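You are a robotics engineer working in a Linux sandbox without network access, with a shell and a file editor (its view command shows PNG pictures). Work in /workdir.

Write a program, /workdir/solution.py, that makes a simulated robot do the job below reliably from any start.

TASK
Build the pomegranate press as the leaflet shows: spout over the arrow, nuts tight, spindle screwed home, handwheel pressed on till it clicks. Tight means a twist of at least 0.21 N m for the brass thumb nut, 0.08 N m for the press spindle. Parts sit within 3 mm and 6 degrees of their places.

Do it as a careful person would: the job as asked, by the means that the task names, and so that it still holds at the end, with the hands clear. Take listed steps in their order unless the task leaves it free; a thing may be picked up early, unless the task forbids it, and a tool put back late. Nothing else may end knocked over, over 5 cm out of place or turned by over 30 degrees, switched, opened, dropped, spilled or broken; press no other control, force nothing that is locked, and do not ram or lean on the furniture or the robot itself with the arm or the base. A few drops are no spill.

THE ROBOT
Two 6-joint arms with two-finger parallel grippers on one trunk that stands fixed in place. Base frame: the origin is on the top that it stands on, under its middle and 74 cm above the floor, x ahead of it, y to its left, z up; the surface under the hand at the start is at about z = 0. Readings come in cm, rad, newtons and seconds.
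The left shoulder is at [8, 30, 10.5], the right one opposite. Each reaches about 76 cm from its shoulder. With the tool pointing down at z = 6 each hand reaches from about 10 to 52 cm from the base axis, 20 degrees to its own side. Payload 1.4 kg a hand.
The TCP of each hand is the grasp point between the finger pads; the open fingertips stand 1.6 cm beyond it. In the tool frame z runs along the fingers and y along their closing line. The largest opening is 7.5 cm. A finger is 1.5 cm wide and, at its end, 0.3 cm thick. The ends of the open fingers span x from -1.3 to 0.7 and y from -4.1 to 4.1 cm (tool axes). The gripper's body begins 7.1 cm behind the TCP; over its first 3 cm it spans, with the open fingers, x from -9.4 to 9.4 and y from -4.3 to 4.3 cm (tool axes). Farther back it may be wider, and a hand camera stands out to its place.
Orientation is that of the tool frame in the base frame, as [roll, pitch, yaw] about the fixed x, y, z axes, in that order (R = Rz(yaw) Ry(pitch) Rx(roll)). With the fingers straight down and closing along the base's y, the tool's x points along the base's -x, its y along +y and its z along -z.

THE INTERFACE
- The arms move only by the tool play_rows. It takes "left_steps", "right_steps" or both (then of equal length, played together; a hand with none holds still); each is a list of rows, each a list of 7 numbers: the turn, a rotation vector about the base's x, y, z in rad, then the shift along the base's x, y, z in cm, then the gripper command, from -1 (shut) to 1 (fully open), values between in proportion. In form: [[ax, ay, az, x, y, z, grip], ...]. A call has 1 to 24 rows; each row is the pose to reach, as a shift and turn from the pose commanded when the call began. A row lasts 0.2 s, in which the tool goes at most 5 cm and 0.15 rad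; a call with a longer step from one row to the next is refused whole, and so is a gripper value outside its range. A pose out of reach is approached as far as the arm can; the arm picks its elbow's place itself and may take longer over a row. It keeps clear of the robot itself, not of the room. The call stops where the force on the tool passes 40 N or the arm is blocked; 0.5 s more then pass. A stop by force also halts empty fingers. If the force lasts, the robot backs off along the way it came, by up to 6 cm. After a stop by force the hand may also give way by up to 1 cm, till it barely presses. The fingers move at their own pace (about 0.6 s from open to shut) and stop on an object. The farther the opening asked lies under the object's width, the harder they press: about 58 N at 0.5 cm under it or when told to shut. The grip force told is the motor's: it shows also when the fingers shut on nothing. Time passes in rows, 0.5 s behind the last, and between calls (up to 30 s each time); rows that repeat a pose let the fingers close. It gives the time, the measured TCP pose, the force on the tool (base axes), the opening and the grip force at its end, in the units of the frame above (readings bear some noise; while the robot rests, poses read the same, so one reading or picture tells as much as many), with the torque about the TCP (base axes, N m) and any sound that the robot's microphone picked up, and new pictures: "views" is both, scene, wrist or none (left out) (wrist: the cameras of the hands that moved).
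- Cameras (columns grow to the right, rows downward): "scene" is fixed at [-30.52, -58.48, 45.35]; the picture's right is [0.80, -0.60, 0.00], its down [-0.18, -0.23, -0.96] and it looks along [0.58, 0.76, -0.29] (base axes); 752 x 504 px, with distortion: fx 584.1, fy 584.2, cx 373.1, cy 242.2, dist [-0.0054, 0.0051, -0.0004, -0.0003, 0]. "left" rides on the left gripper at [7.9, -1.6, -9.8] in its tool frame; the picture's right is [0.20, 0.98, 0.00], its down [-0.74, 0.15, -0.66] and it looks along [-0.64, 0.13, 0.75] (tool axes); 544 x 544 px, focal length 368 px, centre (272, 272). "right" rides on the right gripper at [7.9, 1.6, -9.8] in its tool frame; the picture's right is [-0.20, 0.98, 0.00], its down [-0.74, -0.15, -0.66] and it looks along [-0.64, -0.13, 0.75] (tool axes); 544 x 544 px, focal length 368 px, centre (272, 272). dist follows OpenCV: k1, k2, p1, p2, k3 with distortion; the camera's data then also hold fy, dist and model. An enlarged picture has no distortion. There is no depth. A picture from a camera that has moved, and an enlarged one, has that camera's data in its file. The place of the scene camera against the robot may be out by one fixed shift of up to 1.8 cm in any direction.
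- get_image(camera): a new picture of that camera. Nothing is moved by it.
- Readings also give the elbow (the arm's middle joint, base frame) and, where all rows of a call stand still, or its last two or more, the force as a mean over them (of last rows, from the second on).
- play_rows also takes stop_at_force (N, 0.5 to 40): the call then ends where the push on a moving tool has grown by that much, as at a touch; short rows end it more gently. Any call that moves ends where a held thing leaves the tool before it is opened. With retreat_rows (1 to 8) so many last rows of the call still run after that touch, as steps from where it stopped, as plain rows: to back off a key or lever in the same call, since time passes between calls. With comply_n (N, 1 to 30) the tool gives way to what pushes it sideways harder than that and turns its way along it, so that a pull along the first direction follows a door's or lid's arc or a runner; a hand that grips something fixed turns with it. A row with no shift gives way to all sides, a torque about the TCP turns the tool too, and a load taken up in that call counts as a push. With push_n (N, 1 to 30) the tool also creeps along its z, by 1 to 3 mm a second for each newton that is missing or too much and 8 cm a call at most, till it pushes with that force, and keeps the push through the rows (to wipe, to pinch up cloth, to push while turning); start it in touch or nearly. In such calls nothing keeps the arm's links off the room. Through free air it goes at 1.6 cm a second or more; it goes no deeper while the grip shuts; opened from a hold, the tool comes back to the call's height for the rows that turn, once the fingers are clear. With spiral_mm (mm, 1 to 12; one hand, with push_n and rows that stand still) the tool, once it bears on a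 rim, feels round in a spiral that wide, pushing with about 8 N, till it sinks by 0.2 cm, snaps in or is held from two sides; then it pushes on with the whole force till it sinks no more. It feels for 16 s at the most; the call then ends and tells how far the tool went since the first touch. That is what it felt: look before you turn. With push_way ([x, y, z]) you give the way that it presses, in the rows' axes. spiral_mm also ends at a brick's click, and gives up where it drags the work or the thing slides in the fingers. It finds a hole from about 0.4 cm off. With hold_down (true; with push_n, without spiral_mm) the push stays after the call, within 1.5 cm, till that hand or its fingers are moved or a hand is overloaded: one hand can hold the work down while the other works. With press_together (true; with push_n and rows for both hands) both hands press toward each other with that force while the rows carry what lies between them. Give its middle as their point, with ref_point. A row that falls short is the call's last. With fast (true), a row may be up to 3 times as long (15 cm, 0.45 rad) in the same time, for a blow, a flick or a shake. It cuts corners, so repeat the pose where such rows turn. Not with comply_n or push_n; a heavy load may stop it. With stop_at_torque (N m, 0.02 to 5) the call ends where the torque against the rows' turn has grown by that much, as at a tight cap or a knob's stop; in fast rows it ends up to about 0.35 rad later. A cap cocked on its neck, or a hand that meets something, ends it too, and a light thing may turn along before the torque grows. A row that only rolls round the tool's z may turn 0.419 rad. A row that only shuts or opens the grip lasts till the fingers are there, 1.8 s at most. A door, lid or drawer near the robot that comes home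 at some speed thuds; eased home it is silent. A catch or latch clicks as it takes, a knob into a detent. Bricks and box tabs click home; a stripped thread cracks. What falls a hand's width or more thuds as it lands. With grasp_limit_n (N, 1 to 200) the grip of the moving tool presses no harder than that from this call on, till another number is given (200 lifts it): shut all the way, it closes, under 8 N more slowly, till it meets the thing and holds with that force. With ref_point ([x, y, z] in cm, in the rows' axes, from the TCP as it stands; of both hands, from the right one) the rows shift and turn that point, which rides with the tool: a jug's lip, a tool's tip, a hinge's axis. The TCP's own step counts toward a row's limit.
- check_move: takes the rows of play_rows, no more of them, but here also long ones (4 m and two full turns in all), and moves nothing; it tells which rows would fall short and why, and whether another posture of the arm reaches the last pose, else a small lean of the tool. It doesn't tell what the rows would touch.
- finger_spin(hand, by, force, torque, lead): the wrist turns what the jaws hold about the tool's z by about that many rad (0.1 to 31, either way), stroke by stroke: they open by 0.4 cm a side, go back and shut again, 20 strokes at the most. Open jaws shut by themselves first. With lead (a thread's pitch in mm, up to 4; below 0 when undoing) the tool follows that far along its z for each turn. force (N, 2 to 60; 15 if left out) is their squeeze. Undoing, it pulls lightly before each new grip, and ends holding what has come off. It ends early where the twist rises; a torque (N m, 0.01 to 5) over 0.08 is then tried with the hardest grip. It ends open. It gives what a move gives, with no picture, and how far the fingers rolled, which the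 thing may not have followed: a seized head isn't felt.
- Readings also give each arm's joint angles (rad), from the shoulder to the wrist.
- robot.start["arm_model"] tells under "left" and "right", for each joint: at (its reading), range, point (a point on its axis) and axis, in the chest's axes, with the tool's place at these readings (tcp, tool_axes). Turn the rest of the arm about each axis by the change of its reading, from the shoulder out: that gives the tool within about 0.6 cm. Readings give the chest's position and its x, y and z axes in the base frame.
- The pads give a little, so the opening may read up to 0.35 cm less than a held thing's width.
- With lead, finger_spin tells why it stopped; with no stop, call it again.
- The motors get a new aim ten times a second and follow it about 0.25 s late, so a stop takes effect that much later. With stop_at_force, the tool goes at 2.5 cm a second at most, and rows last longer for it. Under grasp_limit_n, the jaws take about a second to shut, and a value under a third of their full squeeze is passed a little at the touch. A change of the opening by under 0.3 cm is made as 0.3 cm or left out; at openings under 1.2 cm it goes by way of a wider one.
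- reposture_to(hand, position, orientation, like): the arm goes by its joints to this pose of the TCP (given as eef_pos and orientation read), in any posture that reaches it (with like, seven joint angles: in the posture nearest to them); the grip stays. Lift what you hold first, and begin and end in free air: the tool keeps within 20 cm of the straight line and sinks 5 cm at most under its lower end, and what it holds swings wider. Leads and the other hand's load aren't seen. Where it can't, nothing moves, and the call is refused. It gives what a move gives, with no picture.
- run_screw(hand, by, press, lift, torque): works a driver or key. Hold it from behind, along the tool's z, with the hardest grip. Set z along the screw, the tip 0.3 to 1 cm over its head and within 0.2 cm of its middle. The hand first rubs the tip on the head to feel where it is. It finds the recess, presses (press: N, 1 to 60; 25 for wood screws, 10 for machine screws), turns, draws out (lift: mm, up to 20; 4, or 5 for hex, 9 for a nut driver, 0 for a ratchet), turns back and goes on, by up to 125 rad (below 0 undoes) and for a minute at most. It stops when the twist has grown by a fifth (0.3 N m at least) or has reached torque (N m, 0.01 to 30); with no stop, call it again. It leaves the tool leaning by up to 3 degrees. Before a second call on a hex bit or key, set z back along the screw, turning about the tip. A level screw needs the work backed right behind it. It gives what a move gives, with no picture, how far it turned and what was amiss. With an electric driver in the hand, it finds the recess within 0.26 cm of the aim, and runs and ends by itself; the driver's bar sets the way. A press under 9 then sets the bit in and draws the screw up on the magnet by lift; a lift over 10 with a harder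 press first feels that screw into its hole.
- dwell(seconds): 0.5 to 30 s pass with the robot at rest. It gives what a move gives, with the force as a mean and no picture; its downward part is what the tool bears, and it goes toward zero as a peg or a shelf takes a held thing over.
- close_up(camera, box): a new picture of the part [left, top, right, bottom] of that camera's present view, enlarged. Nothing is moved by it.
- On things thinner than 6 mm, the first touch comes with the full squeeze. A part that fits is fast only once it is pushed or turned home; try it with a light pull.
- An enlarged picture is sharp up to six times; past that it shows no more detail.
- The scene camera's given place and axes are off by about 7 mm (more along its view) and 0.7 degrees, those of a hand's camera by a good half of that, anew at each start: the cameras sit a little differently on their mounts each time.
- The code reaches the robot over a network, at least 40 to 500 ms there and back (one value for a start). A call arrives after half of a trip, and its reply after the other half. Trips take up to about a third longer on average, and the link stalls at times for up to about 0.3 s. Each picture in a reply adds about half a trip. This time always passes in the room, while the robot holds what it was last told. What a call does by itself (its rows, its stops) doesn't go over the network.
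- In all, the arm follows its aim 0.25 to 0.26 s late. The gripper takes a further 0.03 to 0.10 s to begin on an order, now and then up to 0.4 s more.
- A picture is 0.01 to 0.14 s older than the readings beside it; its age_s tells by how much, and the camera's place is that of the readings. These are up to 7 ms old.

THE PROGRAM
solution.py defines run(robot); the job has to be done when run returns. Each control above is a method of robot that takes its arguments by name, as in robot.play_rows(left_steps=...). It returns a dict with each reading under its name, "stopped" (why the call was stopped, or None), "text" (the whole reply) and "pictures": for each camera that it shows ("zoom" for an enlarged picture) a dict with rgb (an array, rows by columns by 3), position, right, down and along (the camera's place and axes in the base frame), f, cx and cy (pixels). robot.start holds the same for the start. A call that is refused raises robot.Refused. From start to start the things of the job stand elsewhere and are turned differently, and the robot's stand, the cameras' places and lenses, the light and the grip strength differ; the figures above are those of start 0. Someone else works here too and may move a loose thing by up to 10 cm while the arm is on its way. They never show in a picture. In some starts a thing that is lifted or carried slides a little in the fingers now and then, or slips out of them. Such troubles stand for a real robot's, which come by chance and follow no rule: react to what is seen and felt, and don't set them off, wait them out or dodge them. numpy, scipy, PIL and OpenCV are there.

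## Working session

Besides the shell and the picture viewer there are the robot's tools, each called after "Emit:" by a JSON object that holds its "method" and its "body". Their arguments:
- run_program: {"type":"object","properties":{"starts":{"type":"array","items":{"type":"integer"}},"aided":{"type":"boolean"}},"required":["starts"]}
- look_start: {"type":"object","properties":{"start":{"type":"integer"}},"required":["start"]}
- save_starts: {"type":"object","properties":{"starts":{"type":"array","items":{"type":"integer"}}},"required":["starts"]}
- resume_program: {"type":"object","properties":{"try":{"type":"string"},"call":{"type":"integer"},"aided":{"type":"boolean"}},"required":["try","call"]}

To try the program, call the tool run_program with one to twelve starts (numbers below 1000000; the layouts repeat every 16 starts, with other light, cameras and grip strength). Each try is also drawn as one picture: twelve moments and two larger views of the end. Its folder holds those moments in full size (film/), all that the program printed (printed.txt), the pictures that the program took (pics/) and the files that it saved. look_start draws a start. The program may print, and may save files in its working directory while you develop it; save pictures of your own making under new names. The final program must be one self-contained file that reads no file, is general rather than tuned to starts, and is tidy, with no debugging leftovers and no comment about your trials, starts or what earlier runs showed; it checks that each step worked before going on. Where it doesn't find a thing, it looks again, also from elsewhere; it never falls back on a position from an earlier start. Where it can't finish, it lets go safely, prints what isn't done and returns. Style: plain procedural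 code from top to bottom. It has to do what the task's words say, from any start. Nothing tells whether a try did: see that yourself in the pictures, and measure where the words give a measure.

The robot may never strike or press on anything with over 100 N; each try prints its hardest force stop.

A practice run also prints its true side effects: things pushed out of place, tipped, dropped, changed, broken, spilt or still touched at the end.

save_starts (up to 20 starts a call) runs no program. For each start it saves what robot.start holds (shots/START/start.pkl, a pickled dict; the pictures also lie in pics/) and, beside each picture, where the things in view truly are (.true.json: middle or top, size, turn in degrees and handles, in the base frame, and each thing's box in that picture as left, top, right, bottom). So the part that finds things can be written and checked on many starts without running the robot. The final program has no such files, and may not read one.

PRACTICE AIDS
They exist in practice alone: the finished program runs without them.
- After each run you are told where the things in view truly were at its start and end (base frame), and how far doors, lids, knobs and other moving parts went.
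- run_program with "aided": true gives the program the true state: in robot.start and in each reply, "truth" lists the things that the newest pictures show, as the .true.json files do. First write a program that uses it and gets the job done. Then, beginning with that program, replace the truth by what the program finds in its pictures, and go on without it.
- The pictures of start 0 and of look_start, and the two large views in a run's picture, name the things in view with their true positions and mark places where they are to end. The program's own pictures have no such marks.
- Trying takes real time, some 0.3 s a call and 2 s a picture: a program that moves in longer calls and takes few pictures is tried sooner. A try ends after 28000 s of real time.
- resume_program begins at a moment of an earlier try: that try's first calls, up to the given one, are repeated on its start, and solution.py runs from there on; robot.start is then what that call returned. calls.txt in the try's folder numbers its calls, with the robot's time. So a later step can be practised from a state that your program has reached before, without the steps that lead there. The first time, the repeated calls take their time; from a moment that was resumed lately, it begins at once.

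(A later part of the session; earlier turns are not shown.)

```bash
cd /workdir; cat src/5_motion* src/6_survey*
```

```text
# ---------------------------------------------------------------- keeping clear

ARM_BALLS = np.array([[0, 0, 0, 5, 4.6], [0, 0, 0, 13, 4.0], [0, 0, 0, 20, 4.0], [1, 0, 0, 0, 5.2], [1, 6, 0, 6, 4.2],
                      [1, 12, 0, 6, 3.4], [1, 18, 0, 6, 3.4], [2, 0, 0, 0, 4.4], [2, 0, 0, -4.5, 4.4]])   # link, centre, radius
ROBOT_BODY = [disc(5.5, 0, 80)] + [disc(5.5, 0, 11, at=shift(6, 30 * sign)) for sign in SIDES.values()]
PARKED = np.array([-0.5, -0.55, 1.5, 1.25, np.pi / 2, 0])       # where an arm waits while the other one works


def arm_balls(side, joints, opening, load=None):
    """Centres and radii of balls that fill the arm, the hand and its load (kind, pose in the hand)."""
    frames, balls = links(side, joints + ARMS[side]["offsets"]), hand_balls(side, round(opening, 1))
    if load:
        lining = KINDS[load[0]]["balls"]
        balls = np.vstack([balls, np.c_[carry(load[1], lining[:, :3]), lining[:, 3]]])
    centres = [carry(frames[int(ball[0])], ball[None, 1:4]) for ball in ARM_BALLS]
    centres.append(carry(frames[-1] @ twist(ARMS[side]["wobble"]), balls[:, :3]))
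    return np.concatenate(centres, -2), np.r_[ARM_BALLS[:, 4], balls[:, 3]]


def load_of(side):
    thing = ARMS[side]["load"]
    return thing and (thing["kind"], thing["pose"])


def gaps_to(solids, pose, centres, radii):
    """The least gap from each set of balls to a model; exact up to 3 cm."""
    gaps = np.full(len(centres), 3.0)
    pieces = [piece for piece in solids if piece["solid"]]
    reach = max([0] + [norm(piece["middle"]) + piece["radius"] for piece in pieces]) + 3 + radii
    rows, balls = np.nonzero(np.square(centres - pose[:3, 3]).sum(-1) < reach ** 2)
    for piece in pieces if len(rows) else ():
        points = carry(inv(pose @ piece["at"]), centres[rows, balls])
        near = (np.abs(points[:, :2]) - piece["half"]).max(1) < 3 + radii[balls]
        np.minimum.at(gaps, rows[near], slab_distance(piece, points[near]) - radii[balls[near]])
    return gaps


def clearance(side, joints, opening, load=None, ignore=()):
    """The least gap from the arm to the table, the things and the robot, for each row of joint readings."""
    centres, radii = arm_balls(side, np.reshape(joints, (-1, 6)), opening, load)
    hand, big = slice(len(ARM_BALLS), None), radii > 1.3
    gaps = [(centres[..., 2] - radii).min(1)]
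    gaps += [(norm(centres[:, hand] - centres[:, k, None], axis=2) - radii[hand]).min(1) - radii[k] for k in range(3)]
    gaps += [gaps_to([piece], np.eye(4), centres[:, hand], radii[hand]) for piece in WORLD["keep_out"]]
    gaps += [gaps_to(solids, pose, centres[:, 1:], radii[1:]) for solids, pose in obstacles(ignore)]
    parked = np.array([frame[:3, 3] for frame in links(other_side(side), PARKED)])
    gaps.append((norm(centres[:, big, None] - parked, axis=3) - radii[big, None]).min((1, 2)) - 15)
    return np.min(gaps, 0).clip(max=3)


def other_side(side):
    return "right" if side == "left" else "left"


def well_clear(side, joints, terminals, care):
    """Which postures are high and clear enough; less is asked near and straight above the terminals (tool pose, gap).

    care is the share of the usual gap that is asked for.
    """
    tools, gap, height = tool_at(side, joints), 2.0, 13.0
    for tool, its_gap in terminals:
        aside = norm(tools[:, :2, 3] - tool[:2, 3], axis=1)
        gap = np.minimum(gap, min(1.5, its_gap - 0.25) + 0.08 * aside + 0.7 * norm((tools - tool)[:, :3, :3], axis=(1, 2)))
        height = np.minimum(height, tool[2, 3] - 1 + 0.5 * aside)
    return ((tools[:, 2, 3] > height) & (joint_room(inverse(side, forward(side, joints))) > -0.01)
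            & (clearance(side, joints, ARMS[side]["opening"], load_of(side)) > np.minimum(gap, care * gap)))


def leg_is_free(side, begin, end, terminals, care):
    rough = arm_balls(side, np.linspace(begin, end, 6), ARMS[side]["opening"], load_of(side))[0]
    path = np.linspace(begin, end, int(norm(np.diff(rough, axis=0), axis=2).max(1).sum() / 1.2) + 3)
    return well_clear(side, path[2::4], terminals, care).all() and well_clear(side, path, terminals, care).all()


def route(side, goal):
    """Joint waypoints from here to the goal, on a random road map; None if there is no way."""
    ends, random = np.array([ARMS[side]["joints"], goal]), WORLD["random"]
    tools = tool_at(side, ends)
    terminals = list(zip(tools, clearance(side, ends, ARMS[side]["opening"], load_of(side))))
    if leg_is_free(side, *ends, terminals, 1):
        return ends
    moves = [(0, 0, z) for z in (2, 4, 7, 11, 15)] + [(way * np.cos(angle), way * np.sin(angle), z) for way, z in (
        (4, 2), (7, 7), (11, 5)) for angle in np.arange(12) * np.pi / 6]
    exits = joints_for(side, shift(*np.transpose(moves))[:, None] @ tools).reshape(-1, 6)
    for count, care in ((200, 1), (500, 1), (600, 0.85), (600, 0.7), (600, 0.6), (600, 0.5)):
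        nodes = ends[0] + random.uniform(-0.3, 1.3, (count, 1)).clip(0, 1) * (ends[1] - ends[0])
        nodes += random.uniform(0.2, 1, (count, 1)) * random.normal([0, -0.25, -0.35, 0, 0, 0], [0.3, 0.25, 0.25, 0.2, 0.25, 0.4], (count, 6))
        nodes[:, 3] = nodes[:, 3].clip(max=JOINT_HIGH[3] - 0.05)
        nodes = np.vstack([nodes, exits])
        nodes = nodes[joint_room(nodes) > 0.03]
        nodes = np.vstack([ends, nodes[well_clear(side, nodes, terminals, care)]])
        cost, checked = norm((nodes[:, None] - nodes) * [1.5, 1.5, 1.2, 0.8, 0.6, 0.4], axis=2) ** 1.15 + 0.25, set()
        for _ in range(count // 2):
            before, chain = dijkstra(cost, indices=0, return_predecessors=True)[1], [1]
            while chain[0] > 0:
                chain.insert(0, before[chain[0]])
            if chain[0] < 0:
                break
            for a, b in zip(chain, chain[1:]):
                if (a, b) not in checked and not leg_is_free(side, nodes[a], nodes[b], terminals, care):
                    near_a, near_b = cost[a] < 0.5, cost[b] < 0.5
                    near_a[a] = near_b[b] = True
                    cost *= 1 + 0.25 * (np.outer(near_a, near_b) | np.outer(near_b, near_a)) * (cost > 0.5)
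                    cost[a, b] = cost[b, a] = 0
                    break
                checked.add((a, b))
            else:
                note("route care", care) if care < 1 else None  #DBG
                return nodes[chain]
    return None


# ---------------------------------------------------------------- moving

def take_readings(reply):
    WORLD["heard"] += str(reply.get("heard", ""))
    for side, arm in ARMS.items():
        joints = inverse(side, read_pose(reply, side))
        arm["joints"] = joints if joint_room(joints) > -0.5 else np.delete(reply[side + "_joint angles"], 2)
        arm["opening"] = max(reply[side + "_gripper_width"], 0.0)
    return reply


def play(side, path, grip=None, **options):
    """Plays joint readings as rows.  The aim leads each joint by its sag and by the slack that its friction leaves."""
    arm, last, aims = ARMS[side], ARMS[side]["joints"], [ARMS[side]["command"]]
    arm["grip"] = arm["grip"] if grip is None else float(np.clip(grip, 0, 7.5))
    for joints in path:
        arm["way"], last = (arm["way"] + (joints - last) / (0.11 * DEG)).clip(-1, 1), joints
        start, step = aims[-1], untwist(inv(aims[-1]) @ forward(side, joints + arm["lead"][:, 0] + arm["lead"][:, 1] * arm["way"]))
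        count = int(max(norm(step[:3]) / 0.148, norm(step[3:]) / 4.8)) + 1
        aims += [start @ twist(step * (k + 1) / count) for k in range(count)]
    for first in range(1, len(aims), 24):
        reply = send_rows(side, aims[first:first + 24], **options)
        if reply["stopped"]:
            break
    return reply


def send_rows(side, aims, **options):
    arm = ARMS[side]
    rows = [[*untwist(aim @ inv(arm["command"]))[:3].tolist(), *(aim - arm["command"])[:3, 3].tolist(),
             arm["grip"] / 3.75 - 1] for aim in aims]
    reply = take_readings(WORLD["robot"].play_rows(**{side + "_steps": rows}, **options))
    reply["stopped"] = reply["stopped"] or "out of reach" in reply["text"]
    reply["stopped"] = reply["stopped"] or "push_n" in options
    arm["command"] = forward(side, arm["joints"]) if reply["stopped"] else aims[-1]
    arm["astray"] = arm["astray"] or bool(reply["stopped"])
    return reply


def set_grip(side, opening, **options):
    """Moves the fingers alone; returns the opening that they end at."""
    ARMS[side]["grip"] = float(np.clip(opening, 0, 7.5))
    send_rows(side, [ARMS[side]["command"]] * 3, **options)
    return ARMS[side]["opening"]


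def resync(side):
    """After a stop the commanded pose is unknown; an absolute move on the spot makes it known again."""
    arm = ARMS[side]
    aim = forward(side, arm["joints"] + arm["lead"][:, 0])
    take_readings(WORLD["robot"].reposture_to(
        hand=side, position=aim[:3, 3].tolist(), orientation=Rotation.from_matrix(aim[:3, :3]).as_euler("xyz").tolist(),
        like=np.insert(arm["joints"], 2, 0).tolist()))
    arm.update(command=aim, astray=False)


def paced(side, path, pace):
    """Rows along a fine joint path, at most pace cm apart, easing in and out."""
    steps = untwist(inv(forward(side, path[:-1])) @ forward(side, path[1:]))
    effort = np.max([norm(steps[:, :3], axis=1) / 0.135, norm(steps[:, 3:], axis=1) / pace,
                     np.abs(np.diff(path, axis=0)).max(1) / 0.17], 0)
    effort = np.r_[0, np.cumsum(effort + 1e-9)]
    count = int(effort[-1]) + 1 + min(3, int(effort[-1] * 1.5))
    speed = np.minimum(np.minimum(np.arange(count) + 1, (np.arange(count)[::-1] + 0.6) * 0.8), 2.0)
    marks = np.cumsum(speed) / speed.sum() * effort[-1]
    return np.transpose([np.interp(marks, effort, joint) for joint in path.T])


def learn_lead(side, start, goal):
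    """Learns each joint's sag and slack from where a move through free air has ended."""
    arm, rates = ARMS[side], np.c_[np.ones(6), ARMS[side]["way"]]
    arm["lead_cov"] += np.diag([0.35 * DEG, 0.08 * DEG]) ** 2 * (min(norm(goal - start), 1) + 0.01)
    shared = np.einsum("jab,jb->ja", arm["lead_cov"], rates)
    gain = shared / ((shared * rates).sum(1, keepdims=True) + (0.12 * DEG) ** 2)
    arm["lead"] = (arm["lead"] + gain * (goal - arm["joints"]).clip(-DEG, DEG)[:, None]).clip([-3 * DEG, 0], [3 * DEG, DEG])
    arm["lead_cov"] -= gain[:, :, None] * shared[:, None]


def straight(side, tool):
    """The joint readings along the straight way to a pose."""
    start = tool_at(side)
    step = untwist(inv(start) @ tool)
    path = joints_for(side, start @ np.array([twist(step * part) for part in np.linspace(0, 1, 13)]))
    if joint_room(path).min() < -0.03:
        raise Trouble("a straight move is out of reach")
    return path


def glide(side, tool, pace=1.2, touch=False, grip=None):
    """Moves the tool straight to a pose; touch says that it may meet something."""
    path = straight(side, tool)
    if play(side, paced(side, path, pace), grip)["stopped"] and not touch:
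        raise Trouble("the arm was stopped on its way")
    if not touch:
        learn_lead(side, path[0], path[-1])


def settle(side, tool, within, pace=1.2, point=(0, 0, 0)):
    """Moves to a pose in free air and corrects till the point (tool frame) is that near."""
    for _ in range(4):
        miss = tool_at(side) - tool
        note("  settle", (miss @ [*point, 1])[:3], norm(miss[:3, :3]) / DEG / 1.41, *ARMS[side]["lead"].T / DEG)  #DBG
        if norm((miss @ [*point, 1])[:3] * [1, 1, 0.6]) < within and norm(miss[:3, :3]) < 1.2 * DEG:
            break
        glide(side, tool, pace)


def travel(side, goal, grip=None):
    """Goes to these joint readings by a free way; the fingers narrow at its start or widen at its end."""
    arm = ARMS[side]
    if goal is not PARKED:
        park(other_side(side))
    if arm["astray"]:
        resync(side)
    if grip is not None and grip < arm["grip"] - 0.3:
        set_grip(side, grip)
    waypoints = route(side, goal)
    if waypoints is None:
        raise Trouble("the arm finds no free way")
    rows = np.vstack([paced(side, np.linspace(a, b, 15), 4.0) for a, b in zip(waypoints, waypoints[1:])])
    if play(side, rows)["stopped"]:
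        raise Trouble("the arm was stopped on its way")
    learn_lead(side, waypoints[0], goal)
    if grip is not None and abs(grip - arm["grip"]) > 0.3:
        set_grip(side, grip)


def park(side):
    if norm(ARMS[side]["joints"] - PARKED) > 0.1:
        travel(side, PARKED)


def pointing(x, y, z, yaw=0.0, pitch=0.0):
    """A tool pose: fingers down, turned by yaw, their tips leaning away from the camera by pitch."""
    return shift(x, y, z) @ turn(2, yaw * DEG) @ turn(1, -pitch * DEG) @ DOWN


def views_of(side, place, distance, slant, avoid):
    """Costs and postures of the best views that show a place above the fingers, from about this far and slant,
    and not from the direction avoid."""
    tilt, around, roll = WORLD["random"].uniform(0, [60 * DEG, 2 * np.pi, 2 * np.pi], (20000, 3)).T
    aside, lower, farther = WORLD["random"].normal(0, 1.2, (3, 20000))
    sights = shift(*place) @ turn(2, around) @ turn(1, tilt) @ shift(z=distance * np.exp(0.16 * farther))
    joints = joints_for(side, sights @ DOWN @ turn(2, roll) @ turn(0, 0.06 * lower - 0.35) @ turn(1, 0.12 * aside) @ inv(MOUNT[side]))
    cost = (aside ** 2 + lower ** 2 + farther ** 2 + np.square((tilt / DEG - slant) / 15)
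            + 8 * np.exp(-np.square(norm(sights[:, :3, 2] - avoid, axis=1) / 0.35))
            + 0.6 * norm(joints - ARMS[side]["joints"], axis=1) + 1.5 * (norm(ARMS[side]["joints"] - PARKED) < 0.1))
    best = np.flatnonzero((joint_room(joints) > 0.05) & (cost < 18))
    best = best[tool_at(side, joints[best])[:, 2, 3] > 7]
    best = best[np.argsort(cost[best])[:700]]
    best = best[clearance(side, joints[best], 7.5, load_of(side)) > 2] if len(best) else best
    return [(cost[index], side, joints[index]) for index in best[:4]]


def look_at(place, distance, slant=0.0, avoid=np.zeros(3)):
    """Brings a hand's camera to where it sees a place well; gives that hand, or None if there is no such view."""
    for _, side, joints in sorted((view for side in SIDES for view in views_of(side, place, distance, slant, avoid)),
                                  key=lambda view: view[0]):
        if route(side, joints) is not None:
            travel(side, joints, None if ARMS[side]["load"] else 7.5)
            return side
    return None


# ---------------------------------------------------------------- the survey

PARTS = ["full rack", "bar", "pan", "floor", "hoop", "full block", "plunger", "wheel", "nut", "nut", "spindle"]


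def rests_of(kind, dropped=False):
    """The ways in which a kind of thing may lie, on the table or on top of other things."""
    rests = KINDS[kind]["rests"] if dropped or kind == "nut" else [KINDS[kind]["rests"][kind == "spindle"]]
    heights = (0, 1.75, 4.0, 4.3, 6.05) if dropped else (0, 1.75) if kind == "nut" else (0,)
    return [shift(z=height) @ rest for height in heights for rest in rests]


def close_looks(thing, distance, slants=(10, 25, 0)):
    """Brings a camera to one view after another of where a thing is thought to be, and yields its hand."""
    place, avoid = middle_of(thing["kind"], thing["pose"]), np.zeros(3)
    place[2] = min(place[2], thing["pose"][2, 3] + 4)
    shape = moved_by(KINDS[thing["kind"]]["solids"], thing["pose"])
    for slant in slants:
        WORLD["keep_out"] += shape
        try:
            side = look_at(place, distance + 1.2 * KINDS[thing["kind"]]["radius"], slant, avoid)
        finally:
            del WORLD["keep_out"][-len(shape):]
        if side:
            avoid = unit((tool_at(side) @ MOUNT[side])[:3, 3] - place)
            yield side


def inspect(thing, rests, within=4.0):
    """Finds a thing afresh from near by, about where it was thought to be; tells whether it is there."""
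    place, before = middle_of(thing["kind"], thing["pose"]), thing["pose"]
    for side in close_looks(thing, 19 + within):
        thing["lost"] = True
        if detect(observe(side), thing, rests, place, within):
            return True
        thing["pose"] = before
    thing["lost"] = True
    return False


def search(things, places, distance, slant=0.0, dropped=False):
    """Looks at one place after another till all the lost things are found; a find counts after a second look."""
    WORLD["decoys"] = []
    for place in places:
        if not any(thing["lost"] for thing in things):
            break
        side = look_at(np.r_[place[:2], 0.0], distance, slant)
        shot = side and observe(side)
        for thing in [thing for thing in things
                      if shot and thing["lost"] and detect(shot, thing, rests_of(thing["kind"], dropped))]:
            place = middle_of(thing["kind"], thing["pose"])
            if not (confirm(thing) if thing["kind"] == "base" else inspect(thing, rests_of(thing["kind"], dropped))):
                thing["lost"] = True
                WORLD["decoys"].append((thing["kind"], place))
    return not any(thing["lost"] for thing in things)


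def missing(kind):
    thing = add_thing(kind, np.eye(4), np.zeros((6, 6)))
    thing["lost"] = True
    return thing


def round_the_base(across, ahead):
    """Places on the table in rows before and behind the base, as one winding way."""
    places = [(x, y, 0) for k, y in enumerate(ahead) for x in across[::1 - 2 * (k % 2)]]
    return [place for place in carry(things_of("base")[0]["pose"], np.array(places, float))
            if min(norm(place[:2] - [6, 30 * sign]) for sign in SIDES.values()) > 10]


def find_base():
    """Finds the base and turns its frame so that -y is its front, where the arrow is."""
    base = missing("base")
    WORLD["keep_out"] = [slab(45, 130, 1, -5, 20, at=shift(50)), slab(10, 130, 1, -5, 30, at=shift(68))]
    if not search([base], [(x, y) for x in (35, 22, 48) for y in (25, 5, 50, -15, -40)], 44):
        raise Trouble("the base of the press is not to be found")
    if base["pose"][0, 1] < 0:
        tie(base, base["pose"] @ turn(2, np.pi), adjoint(turn(2, np.pi)) @ own_rates(base["first"]))
    return base


def survey():
    """Lifts the hands and finds all the parts."""
    for side, sign in SIDES.items():
        take_shot(side)
        glide(side, pointing(36, 29.5 * sign, 29, 0, 32), 3.0)
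        resync(side)
    base = find_base()
    attach(base, "wall", shift(y=42.3), (0, 0, 0, 0))["fixed"] = True
    scenery = [attach(base, "leaflet", shift(y=22.6), (0.5, 0.7, 2, 0.05)), attach(base, "housing", shift(51.6, 12.4), (0, 1, 0.7, 0.1))]
    WORLD["keep_out"] = [slab(45, 130, 1, -5, 10, at=shift(50))] + [
        piece for aside in (-3.5, 3.5) for piece in moved_by(KINDS["leaflet"]["solids"], scenery[0]["pose"] @ shift(aside))]
    parts = [missing(kind) for kind in PARTS]
    search(parts, round_the_base((22, -26), (16,)) + round_the_base((-24, 26), (-10,)), 42)
    for thing in scenery:
        thing["fixed"] = True
    for ahead, slant in (((26, 10, -10), 0), ((32, 18, 2, -14), 20)):
        search(parts, round_the_base((38, 24, 8, -10, -24, -38), ahead), 32, slant, slant > 0)
    for holder, part, places, spreads in (("rack", "stave", RACK_PLACES, (1, 1, 0.06, 0.03)),
                                          ("block", "washer", BLOCK_PLACES, (0.5, 0, 0.1, 0.03))):
        for thing in things_of("full " + holder):
            thing["kind"] = holder
            for place in places:
                attach(thing, part, place, spreads)
    WORLD["keep_out"] = []
    listing(); dump("survey")  #DBG
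    return base
```

```bash
cd /workdir; sed -n 1,270p src/7_handling*
```

```text
# ---------------------------------------------------------------- planning a move

PLAY = 0.28     # the least gap between an open finger and the part


def grasp_costs(side, thing, pose, grasps, rise):
    """What it costs to hold a thing at this pose, for each grasp and each turn that leaves the thing alike.

    The cost is infinite where the hand cannot come straight down there from rise above.
    """
    kind, (widths, costs) = KINDS[thing["kind"]], np.transpose([grasp[1:] for grasp in grasps])
    tools = pose @ kind["alike"] @ np.array([grasp[0] for grasp in grasps])[:, None]
    joints = joints_for(side, shift(z=np.array([0, 1.5, rise / 2 + 0.75, rise]))[:, None, None] @ tools)
    room = joint_room(joints).min(0)
    least = -0.15 if thing["hand"] or thing["kind"] == "washer" else 0.12
    gaps = np.where(room > (0 if thing["hand"] else 0.054), 3.0, least)
    for width in set(widths):
        for level in joints:
            open_ = (gaps > least) & (widths == width)[:, None]
            if open_.any():
                own = gaps_to(kind["solids"], pose, *arm_balls(side, level[open_], width + 2 * PLAY))
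                gaps[open_] = np.min([gaps[open_], own + 3 * own.clip(0), clearance(side, level[open_], width + 2 * PLAY, None, [thing])], 0)
    reach = norm(pose[:2, 3] - [6, 30 * SIDES[side]])
    costs = costs[:, None] + 0.25 / (gaps + 0.1).clip(0.03) + 0.05 / room.clip(0.01) + 0.3 * (reach / 45) ** 2
    costs = np.where(gaps > least, costs, np.inf)
    if thing["kind"] == "stave" and rise > 3.5:         # if need be, it passes low between its neighbours
        costs = np.minimum(costs, grasp_costs(side, thing, pose, grasps, 3.5) + 4)
    if rise > 1.5 and pose is thing["pose"] and not np.isfinite(costs).any():
        costs = grasp_costs(side, thing, pose, grasps, 1.5) + 4
    return costs


def goal_costs(side, thing, goal, grasps):
    """As grasp_costs, for a thing's place in the press."""
    fitting = FITTINGS[thing["kind"]]
    costs = grasp_costs(side, thing, goal @ shift(z=fitting["drop"]), grasps, fitting["rise"])
    for lean in (-20, -12, 12, 20) if thing["kind"] == "bar" else ():      # its holes let it go on leaning
        costs = np.minimum(costs, grasp_costs(side, thing, goal @ turn(0, lean * DEG), grasps, fitting["rise"]) + abs(lean) / 5)
    return costs


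def free_spots(thing):
    """Roomy spots of the table among the kit's parts: near the thing, before each arm and between the arms."""
    spots = np.array(round_the_base(range(-32, 35, 2), range(-16, 19, 2))) + [0, 0, 1]
    size = np.array([KINDS[thing["kind"]]["radius"] + 2])
    room = np.min([gaps_to(solids, at, spots[:, None], size) for solids, at in obstacles([thing])], 0)
    room += np.min([norm(spots[:, :2] - [6, 30 * sign], axis=1) - 22 for sign in SIDES.values()], 0).clip(max=0)
    wishes = (pose_of(thing)[:2, 3], (34, 30), (34, 0), (34, -30))
    return spots[np.unique([np.argmax(room - 0.2 * norm(spots[:, :2] - wish, axis=1)) for wish in wishes])]


def stopovers(thing):
    """Poses in which a thing could be put down."""
    kind, poses = KINDS[thing["kind"]], []
    rests = [rest for rest in kind["rests"][thing["kind"] == "spindle":] if thing["kind"] != "plunger" or rest[2, 2] > 0.9]
    for place in free_spots(thing):
        for rest in rests:
            yaws = 1 if kind["folds"] > 4 and abs(rest[2, 2]) > 0.9 else 8 // min(kind["folds"], 2) * (1 + (kind["folds"] > 4))
            for yaw in np.arange(yaws) * 45 * DEG:
                pose = shift(*place[:2]) @ turn(2, yaw) @ shift(*-carry(rest, kind["middle"][None])[0, :2]) @ rest
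                centres = carry(pose, kind["balls"][None, :, :3])
                if min(gaps_to(solids, at, centres, kind["balls"][:, 3]) for solids, at in obstacles([thing])) > 0.6:
                    poses.append(pose)
    return poses


def taking_costs(thing):
    return np.array([grasp_costs(side, thing, thing["pose"], GRASPS[thing["kind"]], FITTINGS[thing["kind"]]["lift"])
                     for side in SIDES])


def giving_costs(thing, goal):
    return np.array([goal_costs(side, thing, goal, GRASPS[thing["kind"]]).min(1) for side in SIDES])


def plan(thing, goal):
    """Chooses the hand, the grasp and the thing's turn for it, and a stopover if one grasp won't do.

    Without a goal the thing is only to be put aside.
    """
    grasps, rise, taking = GRASPS[thing["kind"]], FITTINGS[thing["kind"]]["lift"], taking_costs(thing)
    if not np.isfinite(taking).any():
        raise Trouble("the hand cannot get at the " + thing["kind"])
    options = [(np.full(taking.shape, np.inf), None)]
    if goal is not None:
        giving = giving_costs(thing, goal)
        options = [(taking + giving[..., None], None)]
    if goal is None or options[0][0].min() > taking.min() + giving.min() + 3:
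        for stop in stopovers(thing):
            there = np.array([grasp_costs(side, thing, stop, grasps, rise).min(1) for side in SIDES])
            options.append((taking + there[..., None] + (0 if goal is None else (there + giving).min()), stop))
    costs, stop = min(options, key=lambda option: option[0].min())
    if not np.isfinite(costs).any():
        raise Trouble("no grasp takes the " + thing["kind"] + " to its place")
    side, grasp, alike = np.unravel_index(np.argmin(costs), costs.shape)
    note("plan", thing["kind"], side, costs.min(), taking.min(), "grasp", untwist(grasps[grasp][0] @ DOWN), stop is not None and stop[:3, 3])  #DBG
    return list(SIDES)[side], grasps[grasp], KINDS[thing["kind"]]["alike"][alike], stop


def plan_grasp(thing):
    """The hand, the grasp and the thing's turn for it that suit best to hold it where it is."""
    costs = taking_costs(thing)
    if not np.isfinite(costs).any():
        raise Trouble("the hand cannot get at the " + thing["kind"])
    side, grasp, alike = np.unravel_index(np.argmin(costs), costs.shape)
    return list(SIDES)[side], GRASPS[thing["kind"]][grasp], KINDS[thing["kind"]]["alike"][alike]


def handiest(kind, goal):
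    """Of the loose things of a kind, the one that is easiest to bring to the goal."""
    things = [thing for thing in THINGS if thing["kind"] == kind and not thing["placed"]]
    if not things:
        raise Trouble("the " + kind + " is not to be found")
    if len(things) == 1:
        return things[0]
    giving = giving_costs(things[0], goal)[..., None]
    takings = [taking_costs(thing) if not thing["lost"] else np.inf * giving for thing in things]
    return things[np.argmin([min((taking + giving).min(), taking.min() + 50) for taking in takings])]


def filling_order(kind, anchor, places):
    """Sorts places so that the hand gets at each: the one that is easiest among all the others comes last."""
    thing, places, order = dict(kind=kind, hand=None, pose=None), list(places), []
    while places:
        costs = []
        for place in places:
            WORLD["keep_out"] = [piece for other in places if other is not place
                                 for piece in moved_by(KINDS[kind]["solids"], anchor["pose"] @ other)]
            costs.append(giving_costs(thing, anchor["pose"] @ place).min())
        note("order", np.array(costs))  #DBG
        order.insert(0, places.pop(np.argmin(costs)))
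    WORLD["keep_out"] = []
    return order


def headroom(side, tool, opening, load, least):
    """The lowest height over a tool pose, from least on, at which hand and load are well clear."""
    heights = np.arange(least, least + 12, 0.5)
    joints = joints_for(side, shift(z=heights) @ tool)
    count = max(1, np.argmin(np.r_[joint_room(joints) > 0.03, False]))
    gaps = clearance(side, np.nan_to_num(joints[:count]), opening, load)
    count = np.argmin(np.r_[gaps > min(gaps[0], 0.3) - 0.15, False])
    return heights[np.argmax(gaps[:count].clip(max=1.6) - 0.05 * heights[:count])]


def widest_opening(side, thing, tool, width, most):
    """The widest opening, with a play of at most so much, that leaves the fingers room on their other side too."""
    joints = joints_for(side, shift(z=np.array([0, 1.0, 2.5])) @ tool)
    joints, kind = joints[joint_room(joints) > -0.1], KINDS[thing["kind"]]

    def room(play):
        own = gaps_to(kind["solids"], pose_of(thing) if not thing["hand"] else tool @ thing["pose"],
                      *arm_balls(side, joints, width + 2 * play))
        return np.minimum(own, clearance(side, joints, width + 2 * play, None, [thing])).min(initial=3) + 0.2 * play

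    return width + 2 * max(np.arange(0.2, most + 0.01, 0.05), key=room)


# ---------------------------------------------------------------- taking and giving

def relabel(thing, alike):
    """Describes a thing by another of its frames that leave it alike."""
    tie(thing, thing["pose"] @ alike, adjoint(inv(alike)) @ own_rates(thing["first"]), thing["hand"])


def slip(thing, scale):
    """Covariance of a held thing's sliding and turning between the pads."""
    rates = adjoint(inv(thing["pose"])) * np.array([0, 2 * DEG, 0, 0.1, 0, 0.1]) * scale
    return rates @ rates.T


def square_up(thing, kept):
    """The pads keep a held thing square between them: only a share of its skew is kept."""
    keep, frame = np.array([kept, 1, kept, 1, kept, 1]), adjoint(inv(thing["pose"]))
    pose = twist(untwist(thing["pose"] @ thing["grasp"]) * keep) @ inv(thing["grasp"])
    tie(thing, pose, frame * keep @ inv(frame) @ own_rates(thing["first"]), thing["hand"])
    loosen(thing, frame * (1 - keep ** 2) * np.repeat([0.6 * DEG, 0.025], 3) ** 2 @ frame.T)


def watch_load(side):
    """Takes a picture and follows the held thing, even if it has slid; raises if the fingers are empty."""
    thing = ARMS[side]["load"]
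    if ARMS[side]["opening"] < thing["width"] - min(0.6, 0.75 * thing["width"]):
        ARMS[side]["load"] = None
        thing.update(pose=pose_of(thing), hand=None, lost=True)
        raise Trouble("the " + thing["kind"] + " has slipped out of the fingers")
    square_up(thing, 0.6)
    shot = observe(side, thing, slip(thing, 0.25))
    return shot["there"] or fit_thing(shot, thing, slip(thing, 5))


def come_down_on(side, thing, grasp, alike):
    """Brings the open fingers round a thing, correcting by pictures."""
    relabel(thing, alike)
    offset, width, _ = grasp
    opening = widest_opening(side, thing, thing["pose"] @ offset, width, 1.0)
    height = headroom(side, thing["pose"] @ offset, opening, None, 3.0)
    travel(side, joints_for(side, leaned(side, shift(z=height) @ thing["pose"] @ offset)), opening)
    if not observe(side, thing, spread_of(thing["pose"], 0.3, 3, 0.2, 0.02))["there"]:
        thing["doubt"] = True
        raise Trouble("the " + thing["kind"] + " is not where it was")
    for height in [lower for lower in (4.0, 2.0) if lower < height - 0.9]:
        settle(side, leaned(side, shift(z=height) @ thing["pose"] @ offset), 0.2)
        observe(side, thing)
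    settle(side, leaned(side, shift(z=height - 0.3) @ thing["pose"] @ offset), 0.1)
    settle(side, thing["pose"] @ offset, 0.12, 0.7)
    observe(side, thing)
    settle(side, thing["pose"] @ offset, 0.12, 0.7)
    note("before grip", untwist(inv(tool_at(side)) @ thing["pose"] @ offset))  #DBG


def pick(side, thing, grasp, alike):
    """Grips a thing and lifts it."""
    offset, width, _ = grasp
    come_down_on(side, thing, grasp, alike)
    grip(side, thing, grasp)
    glide(side, leaned(side, shift(z=2.2) @ tool_at(side)), 0.6, touch=True)
    fade_wobble(side, 0.8)
    ARMS[side]["lead_cov"][:, 0, 0] += (0.3 * DEG) ** 2
    watch_load(side)
    note("in hand", untwist(thing["pose"] @ offset), ARMS[side]["opening"])  #DBG
    glide(side, leaned(side, shift(z=headroom(side, tool_at(side), width, load_of(side), 0.5)) @ tool_at(side)))


def grip(side, thing, grasp):
    """Shuts the fingers on a thing, which may nudge it and its neighbours."""
    offset, width, _ = grasp
    frame = inv(tool_at(side)) @ thing["pose"]
    rates = own_rates(thing["first"]) - adjoint(inv(frame)) @ hand_rates(side, ARMS[side]["joints"])
    if not width - min(0.6, 0.75 * width) < set_grip(side, 0) < width + 0.5:
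        set_grip(side, width + 2 * PLAY)
        thing["doubt"] = True
        raise Trouble("the fingers have not got the " + thing["kind"])
    for other in THINGS:
        if not other["placed"] and not other["fixed"] and other["kind"] != "base" and norm(other["pose"] - thing["pose"], axis=0)[3] < 15:
            loosen(other, spread_of(other["pose"], 0.2, 0.5, 0.05, 0.01))
    tie(thing, frame, rates, side)
    thing.update(grasp=offset, width=width)
    square_up(thing, 0)
    loosen(thing, slip(thing, 0.6))
    ARMS[side]["load"] = thing


def release(side, anchor, offset):
    """Opens the fingers over a thing's place and lifts the hand clear."""
    thing = ARMS[side]["load"]
    opening = widest_opening(side, thing, tool_at(side), thing["width"], 0.7)
    set_grip(side, opening)
    ARMS[side]["load"] = None
    tie(thing, anchor["pose"] @ offset, adjoint(inv(offset)) @ own_rates(anchor["first"]))
    loosen(thing, spread_of(thing["pose"], 2, 3, 0.15, 0.15))
    lift_clear(side)


def leaned(side, pose, hold=np.eye(4)):
    """A pose, leaned by as little as brings it within the wrist's reach; hold carries it to the tool."""
    poses = pose @ np.array([turn(axis, sign * lean * DEG) for lean in np.arange(0, 20, 0.5) for axis in (0, 1) for sign in (1, -1)])
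    return poses[np.argmax(joint_room(joints_for(side, poses @ hold)).clip(max=0.022))]


def tool_for(side, pose):
    """The tool pose that brings the held thing to a pose, or leans it there."""
    hold = inv(ARMS[side]["load"]["pose"])
    return leaned(side, pose, hold) @ hold


def lift_clear(side):
    """Lifts the hand straight up till it is clear of what it has been at."""
```

```bash
cd /workdir; sed -n 271,510p src/7_handling*; cat src/8_assembly*
```

```text
    height = headroom(side, tool_at(side), ARMS[side]["opening"], load_of(side), 2.0)
    glide(side, leaned(side, shift(z=height) @ tool_at(side)), 0.9, touch=True)


def error_of(thing, goal):
    """The thing's twist from its goal, in the goal's frame."""
    errors = untwist(inv(goal) @ pose_of(thing) @ KINDS[thing["kind"]]["alike"])
    error = errors[np.argmin(norm(errors[:, :3], axis=1))]
    return error * [1, 1, KINDS[thing["kind"]]["folds"] != ROUND, 1, 1, 1]


def line_up(side, anchor, offset, within):
    """Brings the held thing to a pose against the anchor, looking and correcting till it is that near."""
    thing = ARMS[side]["load"]
    for _ in range(3):
        settle(side, tool_for(side, anchor["pose"] @ offset), within, 0.8, thing["pose"][:3, 3])
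        watch_load(side)
        error = error_of(thing, tool_for(side, anchor["pose"] @ offset) @ thing["pose"])
        note("line up", error[:3] / DEG, error[3:], true_near(thing))  #DBG
        if norm(error[3:5]) < 1.3 * within and abs(error[5]) < 0.2 and norm(error[:3]) < 1.5 * DEG:
            break


def come_over(side, anchor, offset, costs, entry):
    """Carries the held thing to just over its place; gives the place in the turn that suits the hand."""
    thing = ARMS[side]["load"]
    if not np.isfinite(costs).any():
        raise Trouble("the " + thing["kind"] + " sits badly in the hand")
    offset = offset @ KINDS[thing["kind"]]["alike"][np.argmin(costs)]
    height = headroom(side, anchor["pose"] @ offset @ inv(thing["pose"]), thing["width"], load_of(side), entry + 1.2)
    travel(side, joints_for(side, tool_for(side, anchor["pose"] @ shift(z=height) @ offset)))
    watch_load(side)
    line_up(side, anchor, shift(z=height) @ offset, 0.15)
    line_up(side, anchor, shift(z=entry + 0.35) @ offset, 0.07)
    return offset


def sink(side, anchor, offset, depth):
    """Lowers the held thing to its place and aims depth beyond it; gives how high it has stayed."""
    thing = ARMS[side]["load"]
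    glide(side, tool_for(side, anchor["pose"] @ shift(z=-depth) @ offset), 0.3, touch=True)
    error = error_of(thing, anchor["pose"] @ offset)
    note("sink", depth, error[:3] / DEG, error[3:], true_near(thing), last_reading(side))  #DBG
    return error[5]


def feel_round(side, anchor, offset, radius):
    """Presses the held thing lightly on the rim that it bears on and circles outward; gives how high it has stayed."""
    thing, parts = ARMS[side]["load"], np.linspace(0, 1, 44)
    height = error_of(thing, anchor["pose"] @ offset)[5]
    tool = tool_for(side, anchor["pose"] @ shift(z=height - 0.5) @ offset)
    radii, angles = radius * np.minimum(parts * 1.2 + 0.1, (1 - parts) * 8).clip(max=1), parts * 8 * np.pi
    moves = shift(radii * np.cos(angles), radii * np.sin(angles)) @ turn(2, 2 * DEG * np.sin(0.7 * angles) * (parts < 0.9))
    play(side, joints_for(side, tool @ thing["pose"] @ moves @ inv(thing["pose"])))
    error = error_of(thing, anchor["pose"] @ offset)
    note("feel", radius, error[:3] / DEG, error[3:], true_near(thing))  #DBG
    return error[5]


def spiral_in(side, anchor, offset):
    """Lets the robot's own search find the hole from the rim; gives how high the held thing has stayed."""
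    thing = ARMS[side]["load"]
    send_rows(side, [ARMS[side]["command"]] * 2, push_n=3, push_way=[0, 0, -1], spiral_mm=6)
    resync(side)
    error = error_of(thing, anchor["pose"] @ offset)
    note("spiral", error[:3] / DEG, error[3:], true_near(thing), last_reading(side))  #DBG
    return error[5]


def insert(side, anchor, offset):
    """Lowers the held thing as far as it goes by itself, feeling for the way in where it bears on a rim."""
    thing = ARMS[side]["load"]
    fitting = FITTINGS[thing["kind"]]
    offset, entry = shift(z=fitting["drop"]) @ offset, fitting["entry"] - fitting["drop"]
    mouth = max(entry - 0.7, 0)
    for radius in fitting["searches"]:
        height = sink(side, anchor, shift(z=mouth) @ offset, 0.1) + mouth
        if height > mouth + 0.3:
            height = feel_round(side, anchor, offset, radius) if radius else spiral_in(side, anchor, offset)
        if mouth + 0.45 > height > 0:
            height = sink(side, anchor, offset, 0.3)
            if height > 0.2 and radius:
                height = min(feel_round(side, anchor, offset, radius), sink(side, anchor, offset, 0.5))
        if height < 0.42:
            sink(side, anchor, shift(z=height) @ offset, 0)
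            return
        loosen(thing, slip(thing, 1))
        glide(side, leaned(side, shift(z=entry + 0.5 - height) @ tool_at(side)), 0.6, touch=True)
        line_up(side, anchor, shift(z=entry + 0.35) @ offset, 0.07)
    raise Trouble("the " + thing["kind"] + " does not go into its place")


def draw_near(thing):
    """Draws a wheel that lies beyond any grasp toward the nearer arm, with the shut fingertips behind its rim."""
    side = "left" if thing["pose"][1, 3] > 0 else "right"
    out = unit(thing["pose"][:3, 3] * [1, 1, 0] - [6, 30 * SIDES[side], 0])
    heading = turn(2, np.arctan2(out[1], out[0]) + WORLD["random"].uniform(-4, 4) * DEG)
    holds = np.array([heading @ shift(-short, 0, 0.6) @ turn(1, -pitch * DEG) @ DOWN @ turn(2, roll * DEG) @ shift(z=-1.5)
                      for short in (2.0, 2.4, 2.8, 3.2) for pitch in range(30, 64, 3) for roll in (90, -90)])
    joints = joints_for(side, shift(z=np.array([0, 2.5]))[:, None] @ shift(*thing["pose"][:3, 3]) @ holds)
    usable = (joint_room(joints).min(0) > 0.06) & (clearance(side, np.nan_to_num(joints[0]), 0.0, None, [thing]) > 0.2)
    balls, pulls = KINDS[thing["kind"]]["balls"], np.arange(1.0, 13)
    centres = carry(thing["pose"], balls[:, :3]) - pulls[:, None, None] * out
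    free = np.min([gaps_to(solids, at, centres, balls[:, 3]) for solids, at in obstacles([thing])], 0) > 1
    if not usable.any() or not free[0]:
        raise Trouble("the hand cannot get at the " + thing["kind"])
    hold, pull = holds[np.argmax(usable)], shift(*-pulls[np.argmin(np.r_[free, False]) - 1] * out)
    travel(side, joints[1, np.argmax(usable)], 0)
    thing["doubt"] = True
    if not observe(side, thing, spread_of(thing["pose"], 0.3, 3, 0.2, 0.02))["there"]:
        raise Trouble("the " + thing["kind"] + " is not where it was")
    settle(side, shift(*thing["pose"][:3, 3] + [0, 0, 1.5]) @ hold, 0.2)
    observe(side, thing)
    tool = shift(*thing["pose"][:3, 3] - [0, 0, 0.45]) @ hold
    note("draw", tool[:3, 3], pull[:3, 3], ARMS[side]["joints"], true_near(thing))  #DBG
    glide(side, tool, 0.5, touch=True)
    glide(side, pull @ tool, 0.6, touch=True)
    glide(side, shift(z=5) @ pull @ tool, touch=True)
    thing.update(pose=pull @ thing["pose"], lost=True)


# ---------------------------------------------------------------- screwing and pressing

def turning_grasp(thing):
    """The hand, the grasp and the thing's turn for it that allow the longest stroke."""
    grasps = [(offset, width + 1.5, cost) for offset, width, cost in GRASPS[thing["kind"]]]
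    costs = np.array([grasp_costs(side, thing, thing["pose"], grasps, 2.0) for side in SIDES])
    going, steps = np.isfinite(costs), np.ones(costs.shape)
    for step in range(1, 12):
        going = going & np.isfinite(np.roll(costs, step, -1)) & np.isfinite(np.roll(costs, -step, -1))
        steps += going
    if not np.isfinite(costs).any():
        raise Trouble("the hand cannot get at the " + thing["kind"])
    side, grasp, alike = np.unravel_index(np.argmin(0.3 * costs + 20 / steps.clip(max=6)), costs.shape)
    note("turning", side, untwist(grasps[grasp][0] @ DOWN), steps[side, grasp, alike])  #DBG
    return list(SIDES)[side], GRASPS[thing["kind"]][grasp], KINDS[thing["kind"]]["alike"][alike]


def turning_room(side, thing, offset, opening):
    """The angles about a thing's axis between which the open hand can swing, clockwise from the first."""
    angles = np.arange(-36, 37) * 5 * DEG
    joints = joints_for(side, thing["pose"] @ shift(z=0.3) @ turn(2, angles) @ offset)
    gaps = clearance(side, np.nan_to_num(joints), opening, None, [thing])
    free = (joint_room(joints) > 0.06) & (gaps > min(gaps[36] - 0.15, 0.8))
    ends = np.flatnonzero(np.diff(np.r_[False, free, False])).reshape(-1, 2) - [0, 1]
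    if not len(ends):
        raise Trouble("the hand has no room to turn the " + thing["kind"])
    last, first = angles[ends[np.argmin(np.abs(ends.mean(1) - 36) - np.diff(ends)[:, 0] / 2)]]
    return first, max(last, first - 165 * DEG)


def angle_round(side, thing, offset):
    """How far the hand has gone round a thing's axis."""
    frame = inv(thing["pose"]) @ tool_at(side) @ inv(offset)
    return np.arctan2(frame[1, 0], frame[0, 0])


def swing(side, thing, offset, end, heights, step=0.13, **options):
    """Takes the hand round a thing's axis to an angle, passing through these heights over its grasp."""
    start = angle_round(side, thing, offset)
    count = int(abs(end - start) / step) + 2
    speed = np.minimum(np.minimum(np.arange(count) + 1, np.arange(count)[::-1] + 1), 2.0)
    parts = np.cumsum(speed) / speed.sum()
    heights = np.interp(parts, np.linspace(0, 1, len(heights)), heights)
    tools = thing["pose"] @ shift(z=heights) @ turn(2, start + (end - start) * parts) @ offset
    return play(side, joints_for(side, tools), **options)["stopped"]


def stroke(side, thing, grasp, torque, firmly):
    """Swings back, looks, grips a threaded thing and turns it clockwise till the twist has risen to torque.

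    Gives the angle that it was turned by, and whether the twist has ended the stroke.
    """
    offset, width, _ = grasp
    set_grip(side, width + 2.4)
    if ARMS[side]["astray"]:
        resync(side)
    first, last = turning_room(side, thing, offset, width + 2.4)
    swing(side, thing, offset, first, (0.1, 0.25, 0.25, 0))
    if not observe(side, thing, spread_of(thing["pose"], 0.3, 0, 0.02, 0.08))["there"] and thing["misses"] > 2:
        thing["doubt"] = True
        raise Trouble("the " + thing["kind"] + " is not to be seen between the fingers")
    settle(side, leaned(side, thing["pose"] @ turn(2, first) @ offset), 0.2, 0.7)
    if abs(set_grip(side, 0, grasp_limit_n=200 if firmly else 20) - width) > 0.5:
        raise Trouble("the fingers have not got the " + thing["kind"])
    start, lead = angle_round(side, thing, offset), THREADS[thing["kind"]]["pitch"] / (2 * np.pi)
    stopped = swing(side, thing, offset, last, (-0.15, -0.15 - lead * (start - last)), 0.04 if firmly else 0.13,
                    stop_at_torque=torque)
    turned = start - angle_round(side, thing, offset)
    thing["pose"] = thing["pose"] @ shift(z=-lead * turned)
    note("stroke", LOG[-1]["r"].get("t"), thing["pose"][2, 3], "room", first / DEG, last / DEG, "turned", turned / DEG, stopped, true_near(thing), last_reading(side))  #DBG
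    return turned, bool(stopped)


def let_go(side, thing, width):
    """Opens the fingers round a thing that is fixed to the press, and lifts the hand clear."""
    if ARMS[side]["astray"]:
        resync(side)
    set_grip(side, width + 2.4, grasp_limit_n=200)
    observe(side, thing, spread_of(thing["pose"], 0.3, 0, 0.02, 0.1))
    lift_clear(side)


def tighten(thing):
    """Screws a thing down in light strokes, till two firm ones in a row no longer turn it; gives the hand."""
    side, grasp, alike = turning_grasp(thing)
    come_down_on(side, thing, grasp, alike)
    firmly, stuck = False, 0
    try:
        for _ in range(36):
            turned, stopped = stroke(side, thing, grasp, THREADS[thing["kind"]]["twist"] if firmly else 0.13, firmly)
            stuck = stuck + 1 if firmly and stopped and turned < 15 * DEG else 0
            firmly = stopped
            if stuck == 2:
                return side
        raise Trouble("the " + thing["kind"] + " does not get tight")
    finally:
        let_go(side, thing, grasp[1])


def has_clicked():
    return "snap" in WORLD["heard"] or "click" in WORLD["heard"]


def press_down(thing):
    """Grips a thing and presses it down harder and harder till it clicks; gives the hand."""
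    side, grasp, alike = plan_grasp(thing)
    come_down_on(side, thing, grasp, alike)
    try:
        if abs(set_grip(side, 0) - grasp[1]) > 0.5:
            raise Trouble("the fingers have not got the " + thing["kind"])
        for force in (10, 16, 21, 26, 30, 30):
            if not has_clicked():
                send_rows(side, [ARMS[side]["command"]] * 10, push_n=force, push_way=[0, 0, -1])
                note("push", force, last_reading(side))  #DBG
    finally:
        let_go(side, thing, grasp[1])
    return side


# ---------------------------------------------------------------- the steps

KIT = dict(pan=1, floor=1, stave=8, hoop=1, plunger=1, bar=1, washer=2, nut=2, spindle=1, wheel=1)
TRIES = 6


def confirm(thing):
    """Looks from other sides whether a thing is about where it is thought to be."""
    return any(observe(side, thing, spread_of(thing["pose"], 2, 5, 0.3, 0.2))["there"]
               for side in close_looks(thing, 20, (20, 35)))


def locate(thing):
    """Finds a thing that is lost or in doubt: where it was, then near there, then all over the table."""
    kind = thing["kind"]
    if not thing["lost"] and (not thing.pop("doubt", False) or confirm(thing)):
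        return
    WORLD["decoys"] = []
    as_before = shift(*-thing["pose"][:2, 3]) @ thing["pose"]
    if thing["pose"][:3, 3].any() and inspect(thing, rests_of(kind, True) + [as_before], 12):
        return
    for slant in (0, 25):
        if search([thing], round_the_base((36, 18, 0, -18, -36), (-14, 2, 18)), 32, slant, True):
            return
    raise Trouble("the " + kind + " is not to be found")


def set_down(side, pose):
    """Puts the held thing down on the table."""
    thing, base = ARMS[side]["load"], things_of("base")[0]
    costs = grasp_costs(side, thing, pose, held_grasp(thing), FITTINGS[thing["kind"]]["lift"])[0]
    offset = come_over(side, base, inv(base["pose"]) @ pose, costs, 0.5)
    sink(side, base, offset, 0.2)
    release(side, base, offset)
    thing["doubt"] = not observe(side, thing)["there"]


def held_grasp(thing):
    return [(inv(thing["pose"]), thing["width"], 0)]


def get_rid_of_load(side):
    """Puts what a hand still holds down at the best free spot."""
    thing = ARMS[side]["load"]
    lift_clear(side)
    stops = stopovers(thing)
    costs = [grasp_costs(side, thing, stop, held_grasp(thing), FITTINGS[thing["kind"]]["lift"]).min() for stop in stops]
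    if not np.isfinite(costs).any():
        raise Trouble("there is no room to put the " + thing["kind"] + " down")
    set_down(side, stops[np.argmin(costs)])


def move_aside(thing):
    locate(thing)
    side, grasp, alike, stop = plan(thing, None)
    pick(side, thing, grasp, alike)
    set_down(side, stop)


def neighbours(thing, gap):
    """The nuts and spindles that lie within this gap of a thing."""
    return [other for other in things_of("nut") + things_of("spindle") if other is not thing and not other["placed"]
            and gaps_to(KINDS[thing["kind"]]["solids"], thing["pose"], carry(other["pose"], KINDS[other["kind"]]["balls"][None, :, :3]),
                        KINDS[other["kind"]]["balls"][:, 3])[0] < gap]


def bring(thing, anchor, offset):
    """Takes a thing to just over its place, with a new grip on the way if need be; gives the hand and the place."""
    for other in neighbours(thing, 0.4):
        if middle_of(other["kind"], other["pose"])[2] > middle_of(thing["kind"], thing["pose"])[2] + 1.2:
            move_aside(other)
    for _ in range(4):
        locate(thing)
        if thing["kind"] == "wheel" and not np.isfinite(taking_costs(thing)).any():
            draw_near(thing)
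            continue
        side, grasp, alike, stop = plan(thing, anchor["pose"] @ offset)
        pick(side, thing, grasp, alike)
        if stop is None:
            costs = goal_costs(side, thing, anchor["pose"] @ offset, held_grasp(thing))[0]
            return side, come_over(side, anchor, offset, costs, FITTINGS[thing["kind"]]["entry"])
        set_down(side, stop)
    raise Trouble("no grasp takes the " + thing["kind"] + " to its place")


def check_place(side, thing, anchor, offset):
    """Checks in a picture that a thing sits in its place."""
    if not (observe(side, thing)["there"] or confirm(thing)):
        thing["lost"] = True
        raise Trouble("the " + thing["kind"] + " is not to be seen in its place")
    error = error_of(thing, anchor["pose"] @ offset)
    note("RESULT", thing["kind"], error[:3] / DEG, error[3:], true_near(thing), true_near(anchor))  #DBG
    if norm(error[3:]) > FITTINGS[thing["kind"]]["within"] or norm(error[:3]) > 5 * DEG:
        raise Trouble("the " + thing["kind"] + " does not sit in its place")


def set_in(thing, anchor, offset):
    """Sets a part into its place."""
    side, offset = bring(thing, anchor, offset)
    insert(side, anchor, offset)
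    release(side, anchor, offset)
    check_place(side, thing, anchor, offset)


def put_on(thing, anchor, seat, way):
    """Sets a part on its thread or pin, this way short of its seat, unless it is on there already."""
    locate(thing)
    error = error_of(thing, anchor["pose"] @ seat)
    if norm(error[3:5]) > 0.6 or abs(error[5] - way / 2) > way / 2 + 0.45:
        WORLD["heard"] = ""
        set_in(thing, anchor, shift(z=way) @ seat)
        dump("put on " + thing["kind"])  #DBG


def screw_on(thing, anchor, seat):
    put_on(thing, anchor, seat, THREADS[thing["kind"]]["way"])
    check_place(tighten(thing), thing, anchor, seat)


def press_on(thing, anchor, seat):
    put_on(thing, anchor, seat, 0.17)
    if not has_clicked():
        check_place(press_down(thing), thing, anchor, seat)
    if not has_clicked():
        raise Trouble("the " + thing["kind"] + " has not clicked")


def persist(step, kind, anchor, offset):
    """Does a step with a part of this kind; after a failure it frees the hands and tries again.  Gives the part."""
    for thing in things_of(kind):  #DBG
        if thing["placed"] and norm(error_of(thing, anchor["pose"] @ offset)[3:]) < 1.5:  #DBG
            return thing  #DBG
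    thing = handiest(kind, anchor["pose"] @ offset)
    for tries_left in range(TRIES - 1, -1, -1):
        try:
            for side in SIDES:
                if ARMS[side]["load"]:
                    get_rid_of_load(side)
            step(thing, anchor, offset)
            thing["placed"] = True
            dump(thing["kind"])  #DBG
            return thing
        except (Trouble, ValueError, WORLD["robot"].Refused) as trouble:
            note("TROUBLE", trouble, true_near(thing), "" if isinstance(trouble, Trouble) else traceback.format_exc()[-700:])  #DBG
            dump("trouble")  #DBG
            if not tries_left:
                raise


def assemble(base):
    """The steps of the leaflet, in its order."""
    pan = persist(set_in, "pan", base, shift(z=4.08))
    floor = persist(set_in, "floor", pan, shift(z=0.35))
    slots = [slot @ shift(z=0.4) for slot in SLOTS]
    slots = vacant("stave", floor, slots)  #DBG
    for slot in filling_order("stave", floor, slots):
        persist(set_in, "stave", floor, slot)
    persist(set_in, "hoop", floor, shift(z=6.4))
    persist(set_in, "plunger", floor, shift(z=1.82))
    bar = persist(set_in, "bar", base, shift(z=16))
    for post in POSTS:
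        persist(set_in, "washer", base, post @ shift(z=17.65))
    for post in POSTS:
        persist(screw_on, "nut", base, post @ shift(z=17.98))
    spindle = persist(screw_on, "spindle", bar, shift(z=-1.28))
    persist(press_on, "wheel", spindle, shift(z=6.05))


def clear_hands():
    """Puts down what the hands still hold and takes them away from the press."""
    for side in SIDES:
        for _ in range(3):
            try:
                if ARMS[side]["load"]:
                    get_rid_of_load(side)
                park(side)
                break
            except (Trouble, ValueError, WORLD["robot"].Refused) as trouble:
                print("The", side, "hand is not clear yet:", trouble)


def run(robot):
    begin(robot)
    try:
        assemble(survey())
        print("The press is built.")
    except (Trouble, ValueError, robot.Refused) as trouble:
        done = [thing["kind"] for thing in THINGS if thing["placed"]]
        print("Stopped, as {}. Not done: {}.".format(trouble, ", ".join(
            "{} x {}".format(count - done.count(kind), kind) for kind, count in KIT.items() if done.count(kind) < count)))
    clear_hands()
```

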